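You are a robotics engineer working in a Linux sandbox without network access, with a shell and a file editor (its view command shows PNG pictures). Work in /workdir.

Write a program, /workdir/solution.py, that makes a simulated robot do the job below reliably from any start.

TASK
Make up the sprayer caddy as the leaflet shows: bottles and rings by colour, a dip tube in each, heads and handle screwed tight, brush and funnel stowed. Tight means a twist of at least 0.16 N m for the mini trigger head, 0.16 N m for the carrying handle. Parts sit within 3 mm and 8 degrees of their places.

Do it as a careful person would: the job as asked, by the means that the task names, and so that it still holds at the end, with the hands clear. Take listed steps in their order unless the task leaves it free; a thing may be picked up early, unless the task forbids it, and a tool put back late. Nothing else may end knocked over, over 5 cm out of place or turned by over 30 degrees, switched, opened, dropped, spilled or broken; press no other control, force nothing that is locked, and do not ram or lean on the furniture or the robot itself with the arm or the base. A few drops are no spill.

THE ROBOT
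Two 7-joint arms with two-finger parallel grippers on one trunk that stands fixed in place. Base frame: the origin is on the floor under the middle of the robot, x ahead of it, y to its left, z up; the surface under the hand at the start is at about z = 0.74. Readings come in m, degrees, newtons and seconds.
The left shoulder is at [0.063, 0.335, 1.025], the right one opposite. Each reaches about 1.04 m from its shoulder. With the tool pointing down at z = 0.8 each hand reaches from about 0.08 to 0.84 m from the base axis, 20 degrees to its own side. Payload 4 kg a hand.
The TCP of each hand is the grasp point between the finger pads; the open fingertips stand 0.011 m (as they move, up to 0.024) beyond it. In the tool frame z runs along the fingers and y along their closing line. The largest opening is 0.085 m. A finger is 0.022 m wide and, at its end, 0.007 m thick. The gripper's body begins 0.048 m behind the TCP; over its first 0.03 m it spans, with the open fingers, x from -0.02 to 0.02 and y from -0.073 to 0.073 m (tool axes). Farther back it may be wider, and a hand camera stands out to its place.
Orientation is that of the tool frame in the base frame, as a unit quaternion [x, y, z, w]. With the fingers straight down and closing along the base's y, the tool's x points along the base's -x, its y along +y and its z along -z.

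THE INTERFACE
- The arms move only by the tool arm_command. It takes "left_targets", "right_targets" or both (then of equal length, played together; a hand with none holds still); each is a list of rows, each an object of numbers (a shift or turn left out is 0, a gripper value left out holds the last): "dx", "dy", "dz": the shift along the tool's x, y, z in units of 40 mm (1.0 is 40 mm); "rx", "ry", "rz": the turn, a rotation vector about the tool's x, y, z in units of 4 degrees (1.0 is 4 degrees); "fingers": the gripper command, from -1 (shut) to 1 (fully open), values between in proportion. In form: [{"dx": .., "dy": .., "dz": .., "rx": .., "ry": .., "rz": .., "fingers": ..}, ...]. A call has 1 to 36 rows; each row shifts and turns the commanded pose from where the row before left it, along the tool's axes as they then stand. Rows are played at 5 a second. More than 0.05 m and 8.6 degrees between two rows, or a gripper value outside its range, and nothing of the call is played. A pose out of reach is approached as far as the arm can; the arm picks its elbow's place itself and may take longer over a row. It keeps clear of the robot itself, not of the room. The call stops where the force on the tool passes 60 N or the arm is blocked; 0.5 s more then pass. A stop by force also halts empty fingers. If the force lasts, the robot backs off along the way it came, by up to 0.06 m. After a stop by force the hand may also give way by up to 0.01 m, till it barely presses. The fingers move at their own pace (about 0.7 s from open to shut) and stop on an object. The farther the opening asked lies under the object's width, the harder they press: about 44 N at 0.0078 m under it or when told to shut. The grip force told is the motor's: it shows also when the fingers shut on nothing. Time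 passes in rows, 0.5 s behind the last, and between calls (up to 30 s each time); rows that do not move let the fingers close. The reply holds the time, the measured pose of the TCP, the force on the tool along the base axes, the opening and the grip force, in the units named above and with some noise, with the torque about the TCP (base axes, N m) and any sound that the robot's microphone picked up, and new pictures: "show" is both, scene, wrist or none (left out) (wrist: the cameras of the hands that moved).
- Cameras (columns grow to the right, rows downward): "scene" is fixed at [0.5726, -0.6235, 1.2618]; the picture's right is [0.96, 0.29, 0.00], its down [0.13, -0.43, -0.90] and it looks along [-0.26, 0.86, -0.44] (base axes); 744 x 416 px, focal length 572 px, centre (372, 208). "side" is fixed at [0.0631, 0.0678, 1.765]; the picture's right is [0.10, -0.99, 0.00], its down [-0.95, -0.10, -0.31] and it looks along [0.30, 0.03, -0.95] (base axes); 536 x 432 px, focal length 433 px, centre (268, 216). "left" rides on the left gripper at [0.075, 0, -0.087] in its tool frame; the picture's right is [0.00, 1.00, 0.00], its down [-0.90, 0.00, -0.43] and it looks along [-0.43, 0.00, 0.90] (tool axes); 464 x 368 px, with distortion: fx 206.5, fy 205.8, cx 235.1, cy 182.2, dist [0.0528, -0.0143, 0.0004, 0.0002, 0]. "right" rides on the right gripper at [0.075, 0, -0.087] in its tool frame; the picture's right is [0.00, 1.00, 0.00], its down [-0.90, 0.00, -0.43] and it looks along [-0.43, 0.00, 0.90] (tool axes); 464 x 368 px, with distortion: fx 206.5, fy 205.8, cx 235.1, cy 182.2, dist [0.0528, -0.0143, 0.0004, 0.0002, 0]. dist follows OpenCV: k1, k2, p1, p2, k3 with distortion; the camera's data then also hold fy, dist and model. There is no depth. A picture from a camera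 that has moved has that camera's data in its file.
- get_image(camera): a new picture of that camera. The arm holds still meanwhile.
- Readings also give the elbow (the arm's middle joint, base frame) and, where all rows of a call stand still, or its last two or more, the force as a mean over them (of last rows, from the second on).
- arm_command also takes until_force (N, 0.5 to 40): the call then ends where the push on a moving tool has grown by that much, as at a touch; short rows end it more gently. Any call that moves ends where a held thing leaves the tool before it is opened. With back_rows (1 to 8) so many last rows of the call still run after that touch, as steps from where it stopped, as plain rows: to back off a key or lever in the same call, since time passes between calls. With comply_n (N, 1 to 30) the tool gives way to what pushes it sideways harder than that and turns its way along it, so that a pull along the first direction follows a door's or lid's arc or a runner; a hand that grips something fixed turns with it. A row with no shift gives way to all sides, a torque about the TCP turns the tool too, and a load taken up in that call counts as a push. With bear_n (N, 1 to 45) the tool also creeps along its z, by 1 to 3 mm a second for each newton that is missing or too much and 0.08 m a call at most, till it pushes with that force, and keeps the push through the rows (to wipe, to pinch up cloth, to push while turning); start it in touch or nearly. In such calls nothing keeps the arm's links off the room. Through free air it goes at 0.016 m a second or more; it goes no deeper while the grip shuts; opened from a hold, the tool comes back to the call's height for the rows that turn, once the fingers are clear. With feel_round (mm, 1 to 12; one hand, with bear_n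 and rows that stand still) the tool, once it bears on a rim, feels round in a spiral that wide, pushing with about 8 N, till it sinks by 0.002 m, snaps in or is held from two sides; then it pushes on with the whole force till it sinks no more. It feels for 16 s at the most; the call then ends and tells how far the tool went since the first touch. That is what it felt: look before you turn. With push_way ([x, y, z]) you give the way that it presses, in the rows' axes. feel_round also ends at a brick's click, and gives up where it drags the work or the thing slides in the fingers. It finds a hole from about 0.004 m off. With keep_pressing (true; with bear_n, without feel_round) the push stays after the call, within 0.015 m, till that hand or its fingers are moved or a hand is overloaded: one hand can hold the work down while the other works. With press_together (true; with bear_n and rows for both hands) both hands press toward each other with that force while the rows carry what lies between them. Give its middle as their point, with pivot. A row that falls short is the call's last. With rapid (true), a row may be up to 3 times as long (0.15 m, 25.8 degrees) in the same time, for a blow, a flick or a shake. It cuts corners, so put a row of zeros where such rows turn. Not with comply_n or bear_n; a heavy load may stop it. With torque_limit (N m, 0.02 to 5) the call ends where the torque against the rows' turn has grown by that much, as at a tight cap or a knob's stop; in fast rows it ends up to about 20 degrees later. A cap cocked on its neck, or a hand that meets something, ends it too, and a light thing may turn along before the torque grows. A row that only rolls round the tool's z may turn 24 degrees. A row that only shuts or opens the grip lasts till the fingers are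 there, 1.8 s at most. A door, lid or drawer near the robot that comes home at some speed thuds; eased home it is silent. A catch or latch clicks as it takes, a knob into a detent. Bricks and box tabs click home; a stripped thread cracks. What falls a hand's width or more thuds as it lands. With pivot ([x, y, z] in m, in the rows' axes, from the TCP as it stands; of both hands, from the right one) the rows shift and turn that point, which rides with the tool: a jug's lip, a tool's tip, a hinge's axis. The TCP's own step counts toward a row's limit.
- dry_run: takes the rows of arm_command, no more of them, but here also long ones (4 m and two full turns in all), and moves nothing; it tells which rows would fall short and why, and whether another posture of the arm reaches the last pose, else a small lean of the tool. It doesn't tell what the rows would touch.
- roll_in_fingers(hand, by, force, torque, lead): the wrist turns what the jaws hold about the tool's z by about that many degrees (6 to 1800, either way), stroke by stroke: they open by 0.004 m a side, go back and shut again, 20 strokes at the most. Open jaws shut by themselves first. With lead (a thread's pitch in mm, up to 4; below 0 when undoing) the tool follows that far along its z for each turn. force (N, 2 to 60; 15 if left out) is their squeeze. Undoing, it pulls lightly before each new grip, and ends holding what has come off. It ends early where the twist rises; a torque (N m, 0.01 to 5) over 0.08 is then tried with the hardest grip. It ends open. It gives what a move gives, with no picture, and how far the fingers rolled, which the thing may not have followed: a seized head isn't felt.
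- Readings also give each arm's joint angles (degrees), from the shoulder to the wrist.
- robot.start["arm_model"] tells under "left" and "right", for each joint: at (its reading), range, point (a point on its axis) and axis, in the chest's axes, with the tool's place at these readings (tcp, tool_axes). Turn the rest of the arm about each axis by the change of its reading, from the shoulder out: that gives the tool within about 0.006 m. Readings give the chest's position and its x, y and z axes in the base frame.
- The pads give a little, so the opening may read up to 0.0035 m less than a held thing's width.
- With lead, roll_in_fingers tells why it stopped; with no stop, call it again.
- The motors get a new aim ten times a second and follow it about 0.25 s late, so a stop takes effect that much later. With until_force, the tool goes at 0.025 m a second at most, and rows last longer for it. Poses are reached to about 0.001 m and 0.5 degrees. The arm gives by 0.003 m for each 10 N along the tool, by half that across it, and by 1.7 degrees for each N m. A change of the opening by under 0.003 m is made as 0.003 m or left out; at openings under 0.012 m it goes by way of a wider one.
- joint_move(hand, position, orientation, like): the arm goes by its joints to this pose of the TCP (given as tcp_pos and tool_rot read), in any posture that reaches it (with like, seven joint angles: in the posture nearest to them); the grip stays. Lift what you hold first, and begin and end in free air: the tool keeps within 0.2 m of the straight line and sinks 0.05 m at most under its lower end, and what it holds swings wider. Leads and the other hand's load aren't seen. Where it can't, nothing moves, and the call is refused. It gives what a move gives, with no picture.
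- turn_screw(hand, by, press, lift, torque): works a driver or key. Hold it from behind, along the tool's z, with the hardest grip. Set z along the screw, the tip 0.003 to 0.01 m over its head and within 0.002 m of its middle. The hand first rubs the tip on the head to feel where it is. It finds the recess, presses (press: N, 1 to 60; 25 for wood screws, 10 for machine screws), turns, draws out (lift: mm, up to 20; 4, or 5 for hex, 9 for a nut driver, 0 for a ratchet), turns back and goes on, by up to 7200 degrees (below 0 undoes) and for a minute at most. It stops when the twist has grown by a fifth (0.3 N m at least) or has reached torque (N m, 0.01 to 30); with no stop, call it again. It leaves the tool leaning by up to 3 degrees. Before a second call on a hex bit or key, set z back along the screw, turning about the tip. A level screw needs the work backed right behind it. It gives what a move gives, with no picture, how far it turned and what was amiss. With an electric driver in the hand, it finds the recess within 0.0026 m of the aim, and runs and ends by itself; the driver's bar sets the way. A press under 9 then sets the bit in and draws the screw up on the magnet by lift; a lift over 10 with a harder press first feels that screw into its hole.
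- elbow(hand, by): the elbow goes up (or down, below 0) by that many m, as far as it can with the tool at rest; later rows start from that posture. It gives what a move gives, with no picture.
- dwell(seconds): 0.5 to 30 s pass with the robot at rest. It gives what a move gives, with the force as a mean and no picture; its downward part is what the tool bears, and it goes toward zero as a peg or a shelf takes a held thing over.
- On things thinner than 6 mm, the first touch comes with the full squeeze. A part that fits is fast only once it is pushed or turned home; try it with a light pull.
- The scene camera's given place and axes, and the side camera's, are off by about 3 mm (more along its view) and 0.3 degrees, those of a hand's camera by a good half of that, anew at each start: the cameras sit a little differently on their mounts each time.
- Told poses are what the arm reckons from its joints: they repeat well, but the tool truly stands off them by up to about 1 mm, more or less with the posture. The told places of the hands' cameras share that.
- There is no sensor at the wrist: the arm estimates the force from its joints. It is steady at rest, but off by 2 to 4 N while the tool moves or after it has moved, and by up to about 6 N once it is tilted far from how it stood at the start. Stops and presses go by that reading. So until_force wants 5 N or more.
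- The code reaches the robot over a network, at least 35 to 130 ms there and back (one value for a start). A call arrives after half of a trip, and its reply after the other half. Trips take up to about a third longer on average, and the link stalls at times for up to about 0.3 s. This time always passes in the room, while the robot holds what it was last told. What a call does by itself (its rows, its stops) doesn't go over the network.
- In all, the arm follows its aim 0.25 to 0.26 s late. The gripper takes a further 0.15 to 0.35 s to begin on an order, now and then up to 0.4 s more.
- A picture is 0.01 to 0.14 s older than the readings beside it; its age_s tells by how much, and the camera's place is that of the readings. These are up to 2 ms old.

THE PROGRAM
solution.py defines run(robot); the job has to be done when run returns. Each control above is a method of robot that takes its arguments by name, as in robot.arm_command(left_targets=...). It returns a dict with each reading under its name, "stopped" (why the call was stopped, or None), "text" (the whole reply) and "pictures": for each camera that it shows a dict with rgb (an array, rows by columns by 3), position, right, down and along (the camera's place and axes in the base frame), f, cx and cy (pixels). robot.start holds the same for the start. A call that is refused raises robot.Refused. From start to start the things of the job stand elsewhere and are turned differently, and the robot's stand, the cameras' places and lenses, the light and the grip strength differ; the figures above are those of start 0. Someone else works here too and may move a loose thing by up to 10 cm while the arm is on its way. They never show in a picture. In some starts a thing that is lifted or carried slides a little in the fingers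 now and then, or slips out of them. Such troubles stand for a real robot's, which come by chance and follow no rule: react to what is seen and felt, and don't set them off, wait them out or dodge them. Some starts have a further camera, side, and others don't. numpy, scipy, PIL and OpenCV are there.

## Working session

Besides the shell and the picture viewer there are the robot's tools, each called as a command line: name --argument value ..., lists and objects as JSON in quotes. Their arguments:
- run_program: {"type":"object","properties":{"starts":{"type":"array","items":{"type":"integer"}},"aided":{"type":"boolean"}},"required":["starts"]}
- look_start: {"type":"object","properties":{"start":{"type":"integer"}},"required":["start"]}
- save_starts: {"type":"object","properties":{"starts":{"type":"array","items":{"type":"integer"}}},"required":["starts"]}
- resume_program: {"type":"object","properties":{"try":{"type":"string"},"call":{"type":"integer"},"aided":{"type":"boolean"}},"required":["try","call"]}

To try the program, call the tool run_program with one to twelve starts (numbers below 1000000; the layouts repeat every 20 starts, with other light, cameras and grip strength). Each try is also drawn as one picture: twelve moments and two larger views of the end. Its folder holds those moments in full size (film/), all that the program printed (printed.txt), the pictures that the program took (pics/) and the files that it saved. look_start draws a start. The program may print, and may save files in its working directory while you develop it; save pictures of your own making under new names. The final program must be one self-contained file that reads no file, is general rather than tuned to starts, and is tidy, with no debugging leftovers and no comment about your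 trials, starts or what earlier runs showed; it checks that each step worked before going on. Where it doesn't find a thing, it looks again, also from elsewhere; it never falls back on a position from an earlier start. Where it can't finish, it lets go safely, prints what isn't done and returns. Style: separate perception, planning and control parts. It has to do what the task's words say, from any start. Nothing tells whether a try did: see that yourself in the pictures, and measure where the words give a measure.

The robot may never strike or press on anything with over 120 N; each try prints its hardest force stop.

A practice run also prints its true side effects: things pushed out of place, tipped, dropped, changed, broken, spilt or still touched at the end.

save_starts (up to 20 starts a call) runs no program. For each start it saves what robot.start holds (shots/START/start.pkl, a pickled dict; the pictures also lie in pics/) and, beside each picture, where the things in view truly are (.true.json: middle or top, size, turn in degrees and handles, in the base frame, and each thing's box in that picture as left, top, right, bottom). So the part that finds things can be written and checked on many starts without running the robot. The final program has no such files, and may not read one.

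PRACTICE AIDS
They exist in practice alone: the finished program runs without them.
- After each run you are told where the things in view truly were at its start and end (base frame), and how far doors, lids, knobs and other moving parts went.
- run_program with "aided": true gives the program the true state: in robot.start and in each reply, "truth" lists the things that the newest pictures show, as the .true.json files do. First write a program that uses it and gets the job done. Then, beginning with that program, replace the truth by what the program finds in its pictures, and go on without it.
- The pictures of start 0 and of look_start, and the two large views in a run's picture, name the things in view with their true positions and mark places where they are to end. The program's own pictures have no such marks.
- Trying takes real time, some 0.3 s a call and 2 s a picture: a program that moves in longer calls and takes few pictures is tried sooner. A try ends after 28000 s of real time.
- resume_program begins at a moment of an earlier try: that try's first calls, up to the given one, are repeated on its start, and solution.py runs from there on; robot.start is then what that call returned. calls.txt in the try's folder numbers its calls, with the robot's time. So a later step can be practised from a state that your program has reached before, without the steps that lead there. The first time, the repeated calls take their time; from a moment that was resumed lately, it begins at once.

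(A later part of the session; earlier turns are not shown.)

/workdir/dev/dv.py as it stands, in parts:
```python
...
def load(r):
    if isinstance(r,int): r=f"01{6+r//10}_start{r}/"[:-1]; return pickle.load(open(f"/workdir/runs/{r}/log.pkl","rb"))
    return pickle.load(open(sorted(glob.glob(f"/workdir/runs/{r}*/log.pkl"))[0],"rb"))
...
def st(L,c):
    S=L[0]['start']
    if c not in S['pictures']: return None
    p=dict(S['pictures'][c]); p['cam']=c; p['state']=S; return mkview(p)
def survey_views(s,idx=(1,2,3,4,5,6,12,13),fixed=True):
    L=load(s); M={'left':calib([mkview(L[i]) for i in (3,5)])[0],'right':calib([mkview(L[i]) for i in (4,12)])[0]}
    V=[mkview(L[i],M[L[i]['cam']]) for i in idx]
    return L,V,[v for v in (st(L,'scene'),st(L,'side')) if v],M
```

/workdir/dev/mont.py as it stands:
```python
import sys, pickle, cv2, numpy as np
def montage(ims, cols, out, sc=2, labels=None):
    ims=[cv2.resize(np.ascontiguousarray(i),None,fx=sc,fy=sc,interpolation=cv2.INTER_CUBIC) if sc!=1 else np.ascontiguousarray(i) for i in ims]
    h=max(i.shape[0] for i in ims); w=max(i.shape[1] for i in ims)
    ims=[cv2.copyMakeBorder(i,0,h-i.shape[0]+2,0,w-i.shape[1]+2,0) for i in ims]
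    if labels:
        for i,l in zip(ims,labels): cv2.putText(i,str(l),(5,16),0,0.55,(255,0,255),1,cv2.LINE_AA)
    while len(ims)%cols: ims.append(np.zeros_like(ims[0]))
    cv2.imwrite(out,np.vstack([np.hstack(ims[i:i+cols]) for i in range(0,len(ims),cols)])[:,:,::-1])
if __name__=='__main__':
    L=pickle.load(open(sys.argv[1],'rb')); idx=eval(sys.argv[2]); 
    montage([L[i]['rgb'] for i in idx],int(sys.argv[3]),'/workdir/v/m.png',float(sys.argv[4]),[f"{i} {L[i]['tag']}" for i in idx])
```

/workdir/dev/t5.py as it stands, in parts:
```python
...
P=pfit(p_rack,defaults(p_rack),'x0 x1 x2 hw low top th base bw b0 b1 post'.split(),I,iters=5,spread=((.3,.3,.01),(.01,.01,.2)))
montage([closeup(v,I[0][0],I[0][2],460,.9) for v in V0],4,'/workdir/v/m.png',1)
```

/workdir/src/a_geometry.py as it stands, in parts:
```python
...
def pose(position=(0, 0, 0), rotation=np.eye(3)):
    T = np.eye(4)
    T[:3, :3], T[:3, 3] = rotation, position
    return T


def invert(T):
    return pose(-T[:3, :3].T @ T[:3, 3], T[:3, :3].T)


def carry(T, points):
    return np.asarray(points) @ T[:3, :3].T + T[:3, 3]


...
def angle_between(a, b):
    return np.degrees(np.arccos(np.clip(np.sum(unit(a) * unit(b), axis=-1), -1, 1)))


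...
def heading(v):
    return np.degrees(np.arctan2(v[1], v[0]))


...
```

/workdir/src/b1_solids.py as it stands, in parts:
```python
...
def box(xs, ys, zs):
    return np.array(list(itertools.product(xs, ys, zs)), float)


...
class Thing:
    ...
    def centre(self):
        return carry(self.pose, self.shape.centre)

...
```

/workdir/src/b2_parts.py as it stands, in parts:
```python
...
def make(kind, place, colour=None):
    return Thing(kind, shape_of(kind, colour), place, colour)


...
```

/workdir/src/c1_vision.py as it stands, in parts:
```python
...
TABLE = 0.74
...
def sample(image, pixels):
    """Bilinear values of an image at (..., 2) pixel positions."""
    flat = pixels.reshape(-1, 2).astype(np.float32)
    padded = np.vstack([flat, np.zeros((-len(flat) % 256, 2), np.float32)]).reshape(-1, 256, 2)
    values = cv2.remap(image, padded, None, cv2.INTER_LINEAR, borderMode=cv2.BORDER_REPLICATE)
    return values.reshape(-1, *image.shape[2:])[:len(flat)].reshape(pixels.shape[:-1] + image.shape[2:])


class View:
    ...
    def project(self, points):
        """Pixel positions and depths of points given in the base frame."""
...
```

View /workdir/start0/pics/000_scene.png

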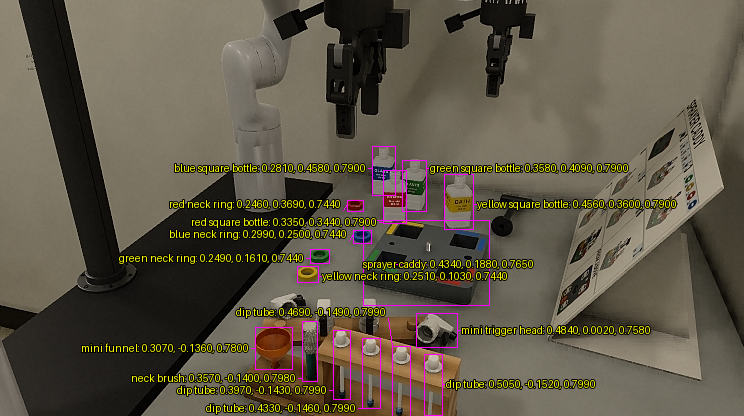

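```bash
cd /workdir; ls v | tail -30; cat > dev/t9.py <<'E'
from dv import *
for s in range(20):
    yw,T=pickle.load(open(f'/workdir/dev/world{s}.pkl','rb')); things=[make(k,p,c) for k,p,c in T]
    b=things[3]; line=f'{s} wall {yw:.3f} board {b.pose[:2,3]} {heading(b.pose[:3,0]):.0f} '
    for t in things:
        if t.kind=='head':
            P=invert(b.pose)@t.pose; low=carry(t.pose,t.shape.corners)[:,2].min()
            line+=f'| {(P[:3,3]*1000).round()} t{angle_between(t.pose[:3,2],Z):.0f} n{angle_between(t.pose[:3,0],Z):.0f} lo{(low-TABLE)*1000:.0f} '
    print(line)
E
cd dev; python3 t9.py
```

```text
a.png
lay_0.png
lay_1.png
lay_2.png
lay_3.png
left.png
m.png
m2.png
right.png
scene.png
side.png
side_0.png
side_1.png
side_2.png
side_3.png
side_4.png
0 wall 0.534 board [ 0.36  -0.017] 18 | [107. -35.  27.] t102 n110 lo3 | [32.  0. 11.] t0 n90 lo12 | [-30.  -0.  11.] t1 n89 lo11 | [-84.  26.  24.] t110 n88 lo1 
1 wall 0.586 board [0.438 0.024] 7 | [32. -1. 11.] t0 n90 lo12 | [-29.  -0.  11.] t1 n90 lo12 | [120. -37.  16.] t95 n85 lo2 | [-91.  -1.  11.] t0 n90 lo12 
2 wall 0.534 board [ 0.493 -0.025] -178 | [30. -0. 10.] t1 n89 lo11 | [-32.  -0.  10.] t0 n90 lo11 | [-143.   34.   21.] t87 n96 lo8 | [92. -0. 10.] t0 n90 lo11 
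3 wall 0.538 board [ 0.49  -0.026] 180 | [142. -58.  17.] t96 n91 lo1 | [-31.   0.  12.] t1 n90 lo10 | [31.  0. 13.] t1 n89 lo10 | [-150.  -28.   16.] t97 n90 lo-1 
4 wall 0.588 board [0.491 0.025] -180 | [-9. 34. 15.] t96 n86 lo1 | [-2.  9. 31.] t108 n90 lo10 | [-138.   -7.   16.] t96 n92 lo1 | [111. -22.  27.] t103 n110 lo2 
5 wall 0.484 board [ 0.491 -0.075] 180 | [-78. -38.  20.] t93 n93 lo10 | [ 72. -53.  12.] t97 n90 lo0 | [-134.   49.    9.] t82 n108 lo-0 | [26. 35. 11.] t96 n83 lo0 
6 wall 0.488 board [ 0.441 -0.075] 0 | [45. 26. 24.] t108 n90 lo2 | [-17. -62.  13.] t80 n94 lo0 | [-67.  23.  26.] t110 n90 lo2 | [-93.  -0.  12.] t0 n90 lo11 
7 wall 0.488 board [ 0.53  -0.073] 179 | [ 89. -32.  29.] t97 n97 lo9 | [-90. -25.  27.] t110 n89 lo1 | [ 69. -52.  17.] t94 n91 lo0 | [-30.   2.  13.] t1 n89 lo10 
8 wall 0.486 board [ 0.491 -0.075] 180 | [ 93. -41.  15.] t97 n88 lo1 | [ 0. 27. 24.] t109 n90 lo2 | [-193.   22.   15.] t96 n88 lo1 | [-31.  -0.  10.] t0 n90 lo11 
9 wall 0.486 board [ 0.438 -0.076] -2 | [50. 58. 14.] t83 n108 lo0 | [-92.  34.  23.] t100 n104 lo2 | [-39. -72.  16.] t98 n91 lo1 | [113.  38.  16.] t97 n91 lo1 
10 wall 0.486 board [ 0.53  -0.073] 3 | [-6. 43. 13.] t81 n110 lo-0 | [129. -15.  35.] t122 n72 lo2 | [ 46. -46.  15.] t89 n123 lo-7 | [-93.  -0.  11.] t1 n89 lo11 
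11 wall 0.486 board [ 0.547 -0.078] -6 | [138.  38.  12.] t83 n110 lo1 | [-109.   62.   13.] t83 n86 lo1 | [-7. 29. 14.] t95 n90 lo1 | [-30.  -1.  10.] t0 n90 lo11 
12 wall 0.486 board [ 0.439 -0.075] 180 | [-65.  33.  17.] t102 n88 lo1 | [-120.  -44.   14.] t97 n90 lo1 | [30.  0. 10.] t0 n90 lo12 | [60. 41. 14.] t90 n68 lo2 
13 wall 0.486 board [ 0.44  -0.076] -180 | [30. -0. 10.] t0 n90 lo11 | [53. 39. 15.] t97 n83 lo1 | [-181.   97.   15.] t96 n90 lo1 | [-86.  34.  15.] t98 n84 lo0 
14 wall 0.486 board [ 0.49  -0.075] 180 | [  4. -27.  15.] t96 n91 lo1 | [-210.   -4.   16.] t95 n91 lo2 | [31. -0. 10.] t0 n90 lo11 | [ 79. -67.  14.] t91 n93 lo1 
15 wall 0.486 board [ 0.449 -0.094] 0 | [ 6. 28. 17.] t97 n88 lo0 | [-71. -60.  16.] t79 n93 lo1 | [-99.  28.  32.] t109 n104 lo3 | [141.   4.  17.] t96 n90 lo-0 
16 wall 0.586 board [0.446 0.022] 15 | [-31.  -1.  12.] t1 n90 lo11 | [-69.  89.  16.] t98 n90 lo0 | [227. -56.  15.] t96 n87 lo-1 | [  6. -55.  14.] t80 n108 lo-0 
17 wall 0.486 board [ 0.521 -0.093] -177 | [116. -89.  18.] t98 n91 lo1 | [-45. -43.  14.] t80 n110 lo-1 | [31.  0. 12.] t0 n90 lo11 | [-211.   30.   14.] t88 n97 lo-0 
18 wall 0.488 board [ 0.442 -0.078] 16 | [ 15. -64.  14.] t82 n109 lo0 | [  1. -40.  15.] t89 n68 lo1 | [-91.  76.  15.] t96 n84 lo0 | [211. -85.  14.] t94 n87 lo0 
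19 wall 0.586 board [0.455 0.028] 5 | [31. -0. 11.] t0 n90 lo11 | [-30.   1.  11.] t0 n90 lo11 | [237. -24.  15.] t95 n91 lo1 | [-92.  -0.  11.] t1 n89 lo11 
```

```bash
cd /workdir/dev; cat > t10.py <<'E'
from dv import *
ims=[]
for s in eval(sys.argv[1]):
    L,V,F,M=survey_views(s,(1,2,3,4,5,6,12,13,16,17,18,19))
    yw,T=pickle.load(open(f'/workdir/dev/world{s}.pkl','rb')); things=[make(k,p,c) for k,p,c in T]; b=things[3]
    # orthophoto from best right view
    R=[v for v in V[:8] if v.hand=='right']; v=min(R,key=lambda v:np.linalg.norm(v.project(b.centre)[0]-[232,184]))
    xs=np.arange(b.centre[0]-.24,b.centre[0]+.24,.0008); ys=np.arange(b.centre[1]+.11,b.centre[1]-.16,-.0008)
    P=box(xs,ys,[0.76]); px,_=v.project(P); im=sample(v.rgb,px).reshape(len(xs),len(ys),3).transpose(1,0,2).copy()
    cv2.putText(im,str(s),(5,20),0,.7,(255,255,0),2); ims.append(im[:337,:600])
montage(ims,3,'/workdir/v/m.png',1)
E
python3 t10.py "(4,5,6,7,9,10,11,12,13,14,15,18)"
```

```text
(no output)
```

View /workdir/v/m.png

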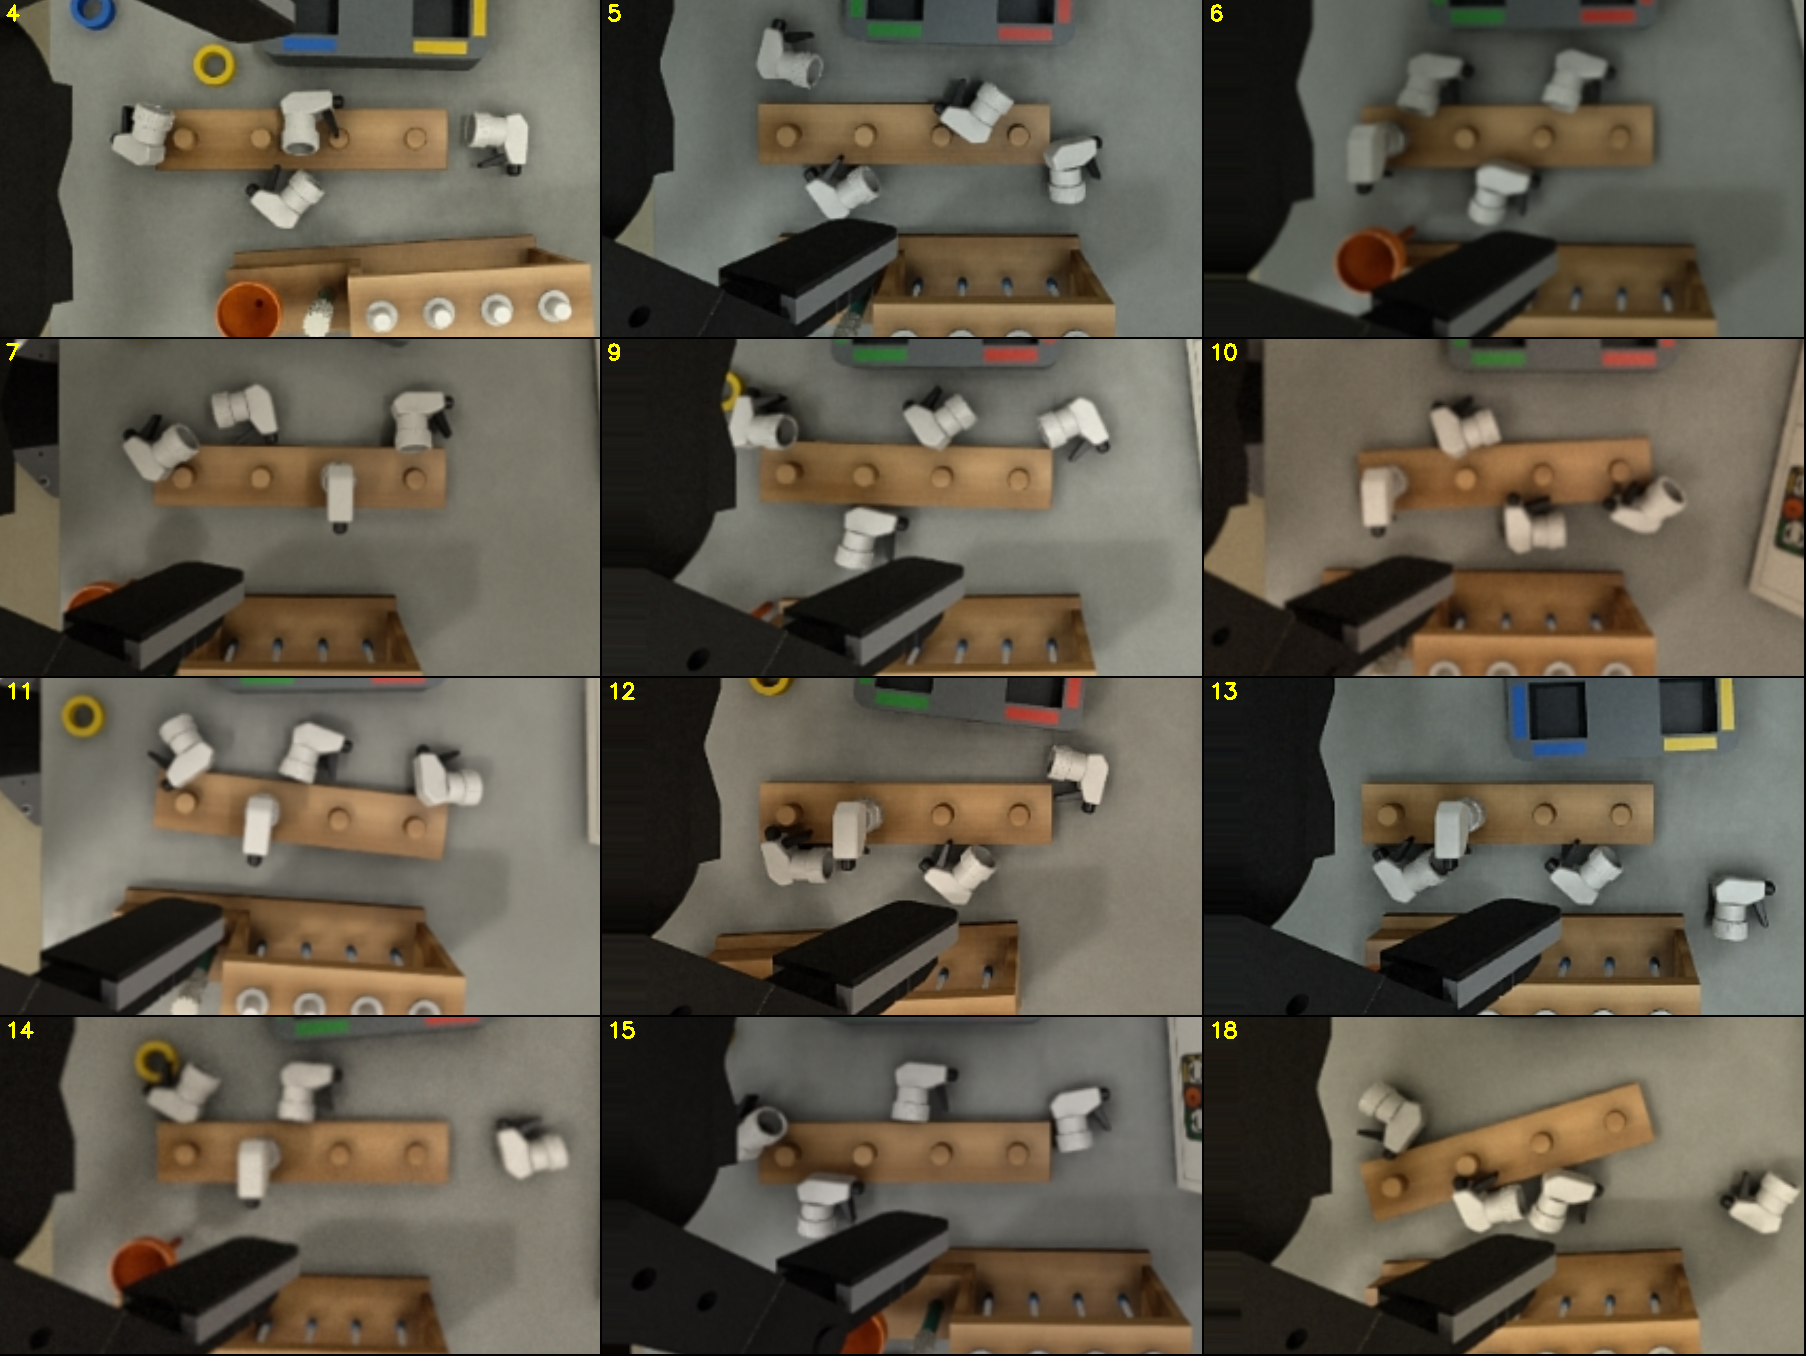

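```bash
cd /workdir/dev; cat > t11.py <<'E'
from dv import *
ims=[]
for s in (0,3,5,10,14,16):
    L=load(s); v=st(L,'side'); 
    ims.append(cv2.resize(st(L,'scene').rgb,(558,312)))
montage(ims,3,'/workdir/v/m.png',1)
L=load(0); print([(i,p.get('cam'),p['tag'],np.round(p['state'][p['cam']+'_tcp_pos'],2).tolist()) for i,p in enumerate(L) if i])
montage([st(load(s),'side').rgb for s in range(20) if st(load(s),'side')][:3],3,'/workdir/v/m2.png',1)
E
python3 t11.py
```

```text
Traceback (most recent call last):
  File "/workdir/dev/t11.py", line 7, in <module>
    L=load(0); print([(i,p.get('cam'),p['tag'],np.round(p['state'][p['cam']+'_tcp_pos'],2).tolist()) for i,p in enumerate(L) if i])
                                                        ~~~~~~~~~~^^^^^^^^^^^^^^^^^^^^^
KeyError: 'scene_tcp_pos'
```

View /workdir/v/m2.png

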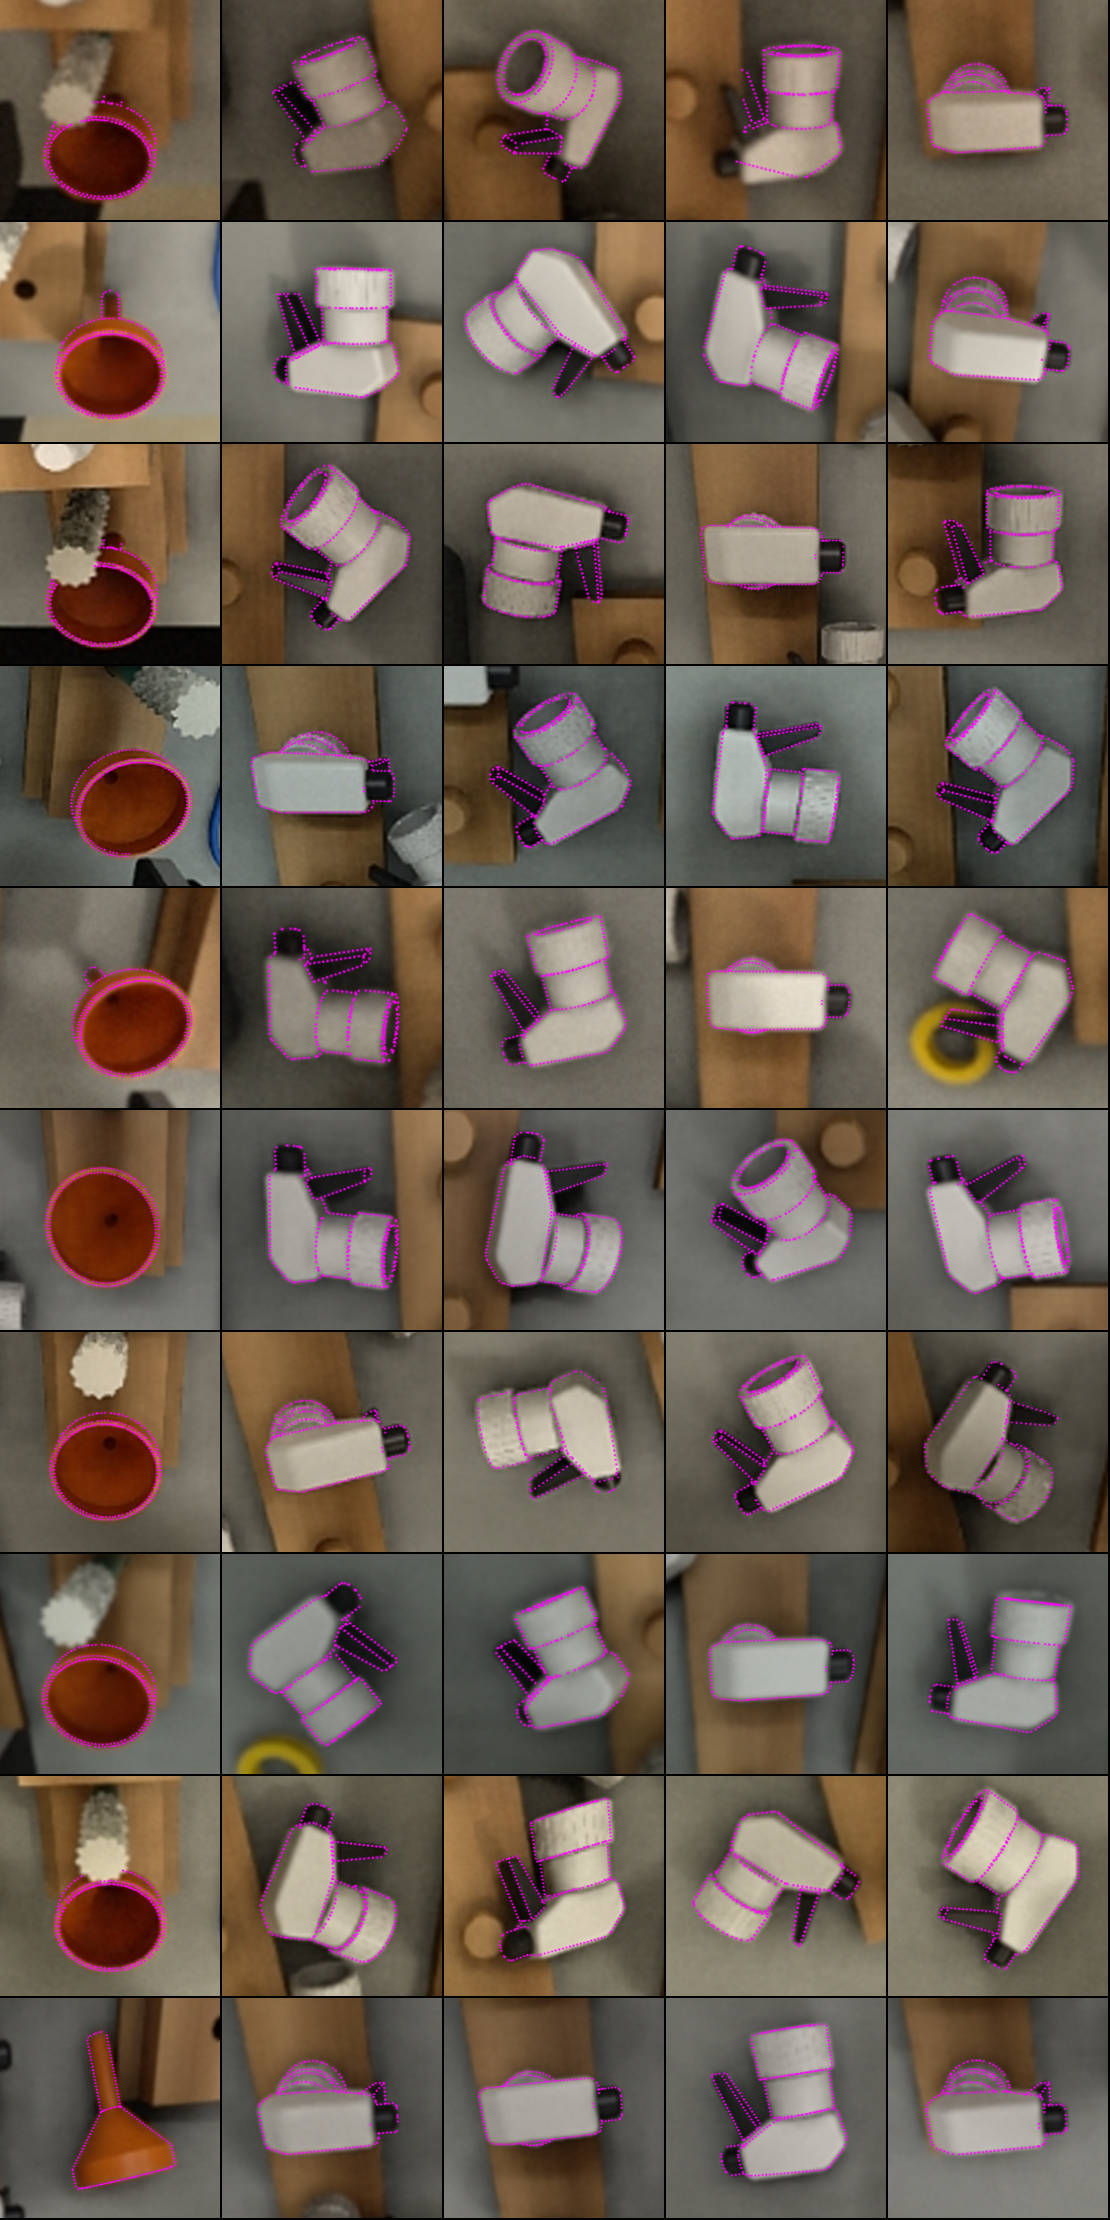

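```bash
cd /workdir/dev; cat > t11.py <<'E'
from dv import *
L=load(0); print([(i,p.get('cam'),np.round(p['state'].get(p['cam']+'_tcp_pos',0),2).tolist()) for i,p in enumerate(L) if i])
S=[(s,st(load(s),'side')) for s in range(20)]; print([s for s,v in S if v])
montage([v.rgb for s,v in S if v][:6],3,'/workdir/v/m2.png',1)
E
python3 t11.py
```

```text
[(1, 'left', [0.38, 0.42, 1.02]), (2, 'right', [0.37, -0.22, 1.02]), (3, 'left', [0.49, 0.42, 1.0]), (4, 'right', [0.51, -0.22, 1.0]), (5, 'left', [0.49, 0.2, 1.0]), (6, 'left', [0.37, 0.2, 1.02]), (7, 'left', [0.37, 0.2, 1.02]), (8, 'left', [0.37, 0.2, 1.02]), (9, 'left', [0.39, 0.19, 0.89]), (10, 'left', [0.34, 0.25, 0.89]), (11, 'left', [0.52, 0.42, 0.89]), (12, 'right', [0.51, -0.02, 1.0]), (13, 'right', [0.37, -0.02, 1.02]), (14, 'right', [0.37, -0.02, 1.02]), (15, 'right', [0.37, -0.02, 1.02]), (16, 'right', [0.27, -0.0, 0.88]), (17, 'right', [0.39, -0.0, 0.89]), (18, 'right', [0.5, -0.0, 0.88]), (19, 'right', [0.33, -0.14, 0.9]), (20, 'scene', 0)]
[0, 1, 2, 3, 4, 5, 6, 7, 8, 9, 10, 11, 12, 13, 14, 15, 16, 17, 18, 19]
```

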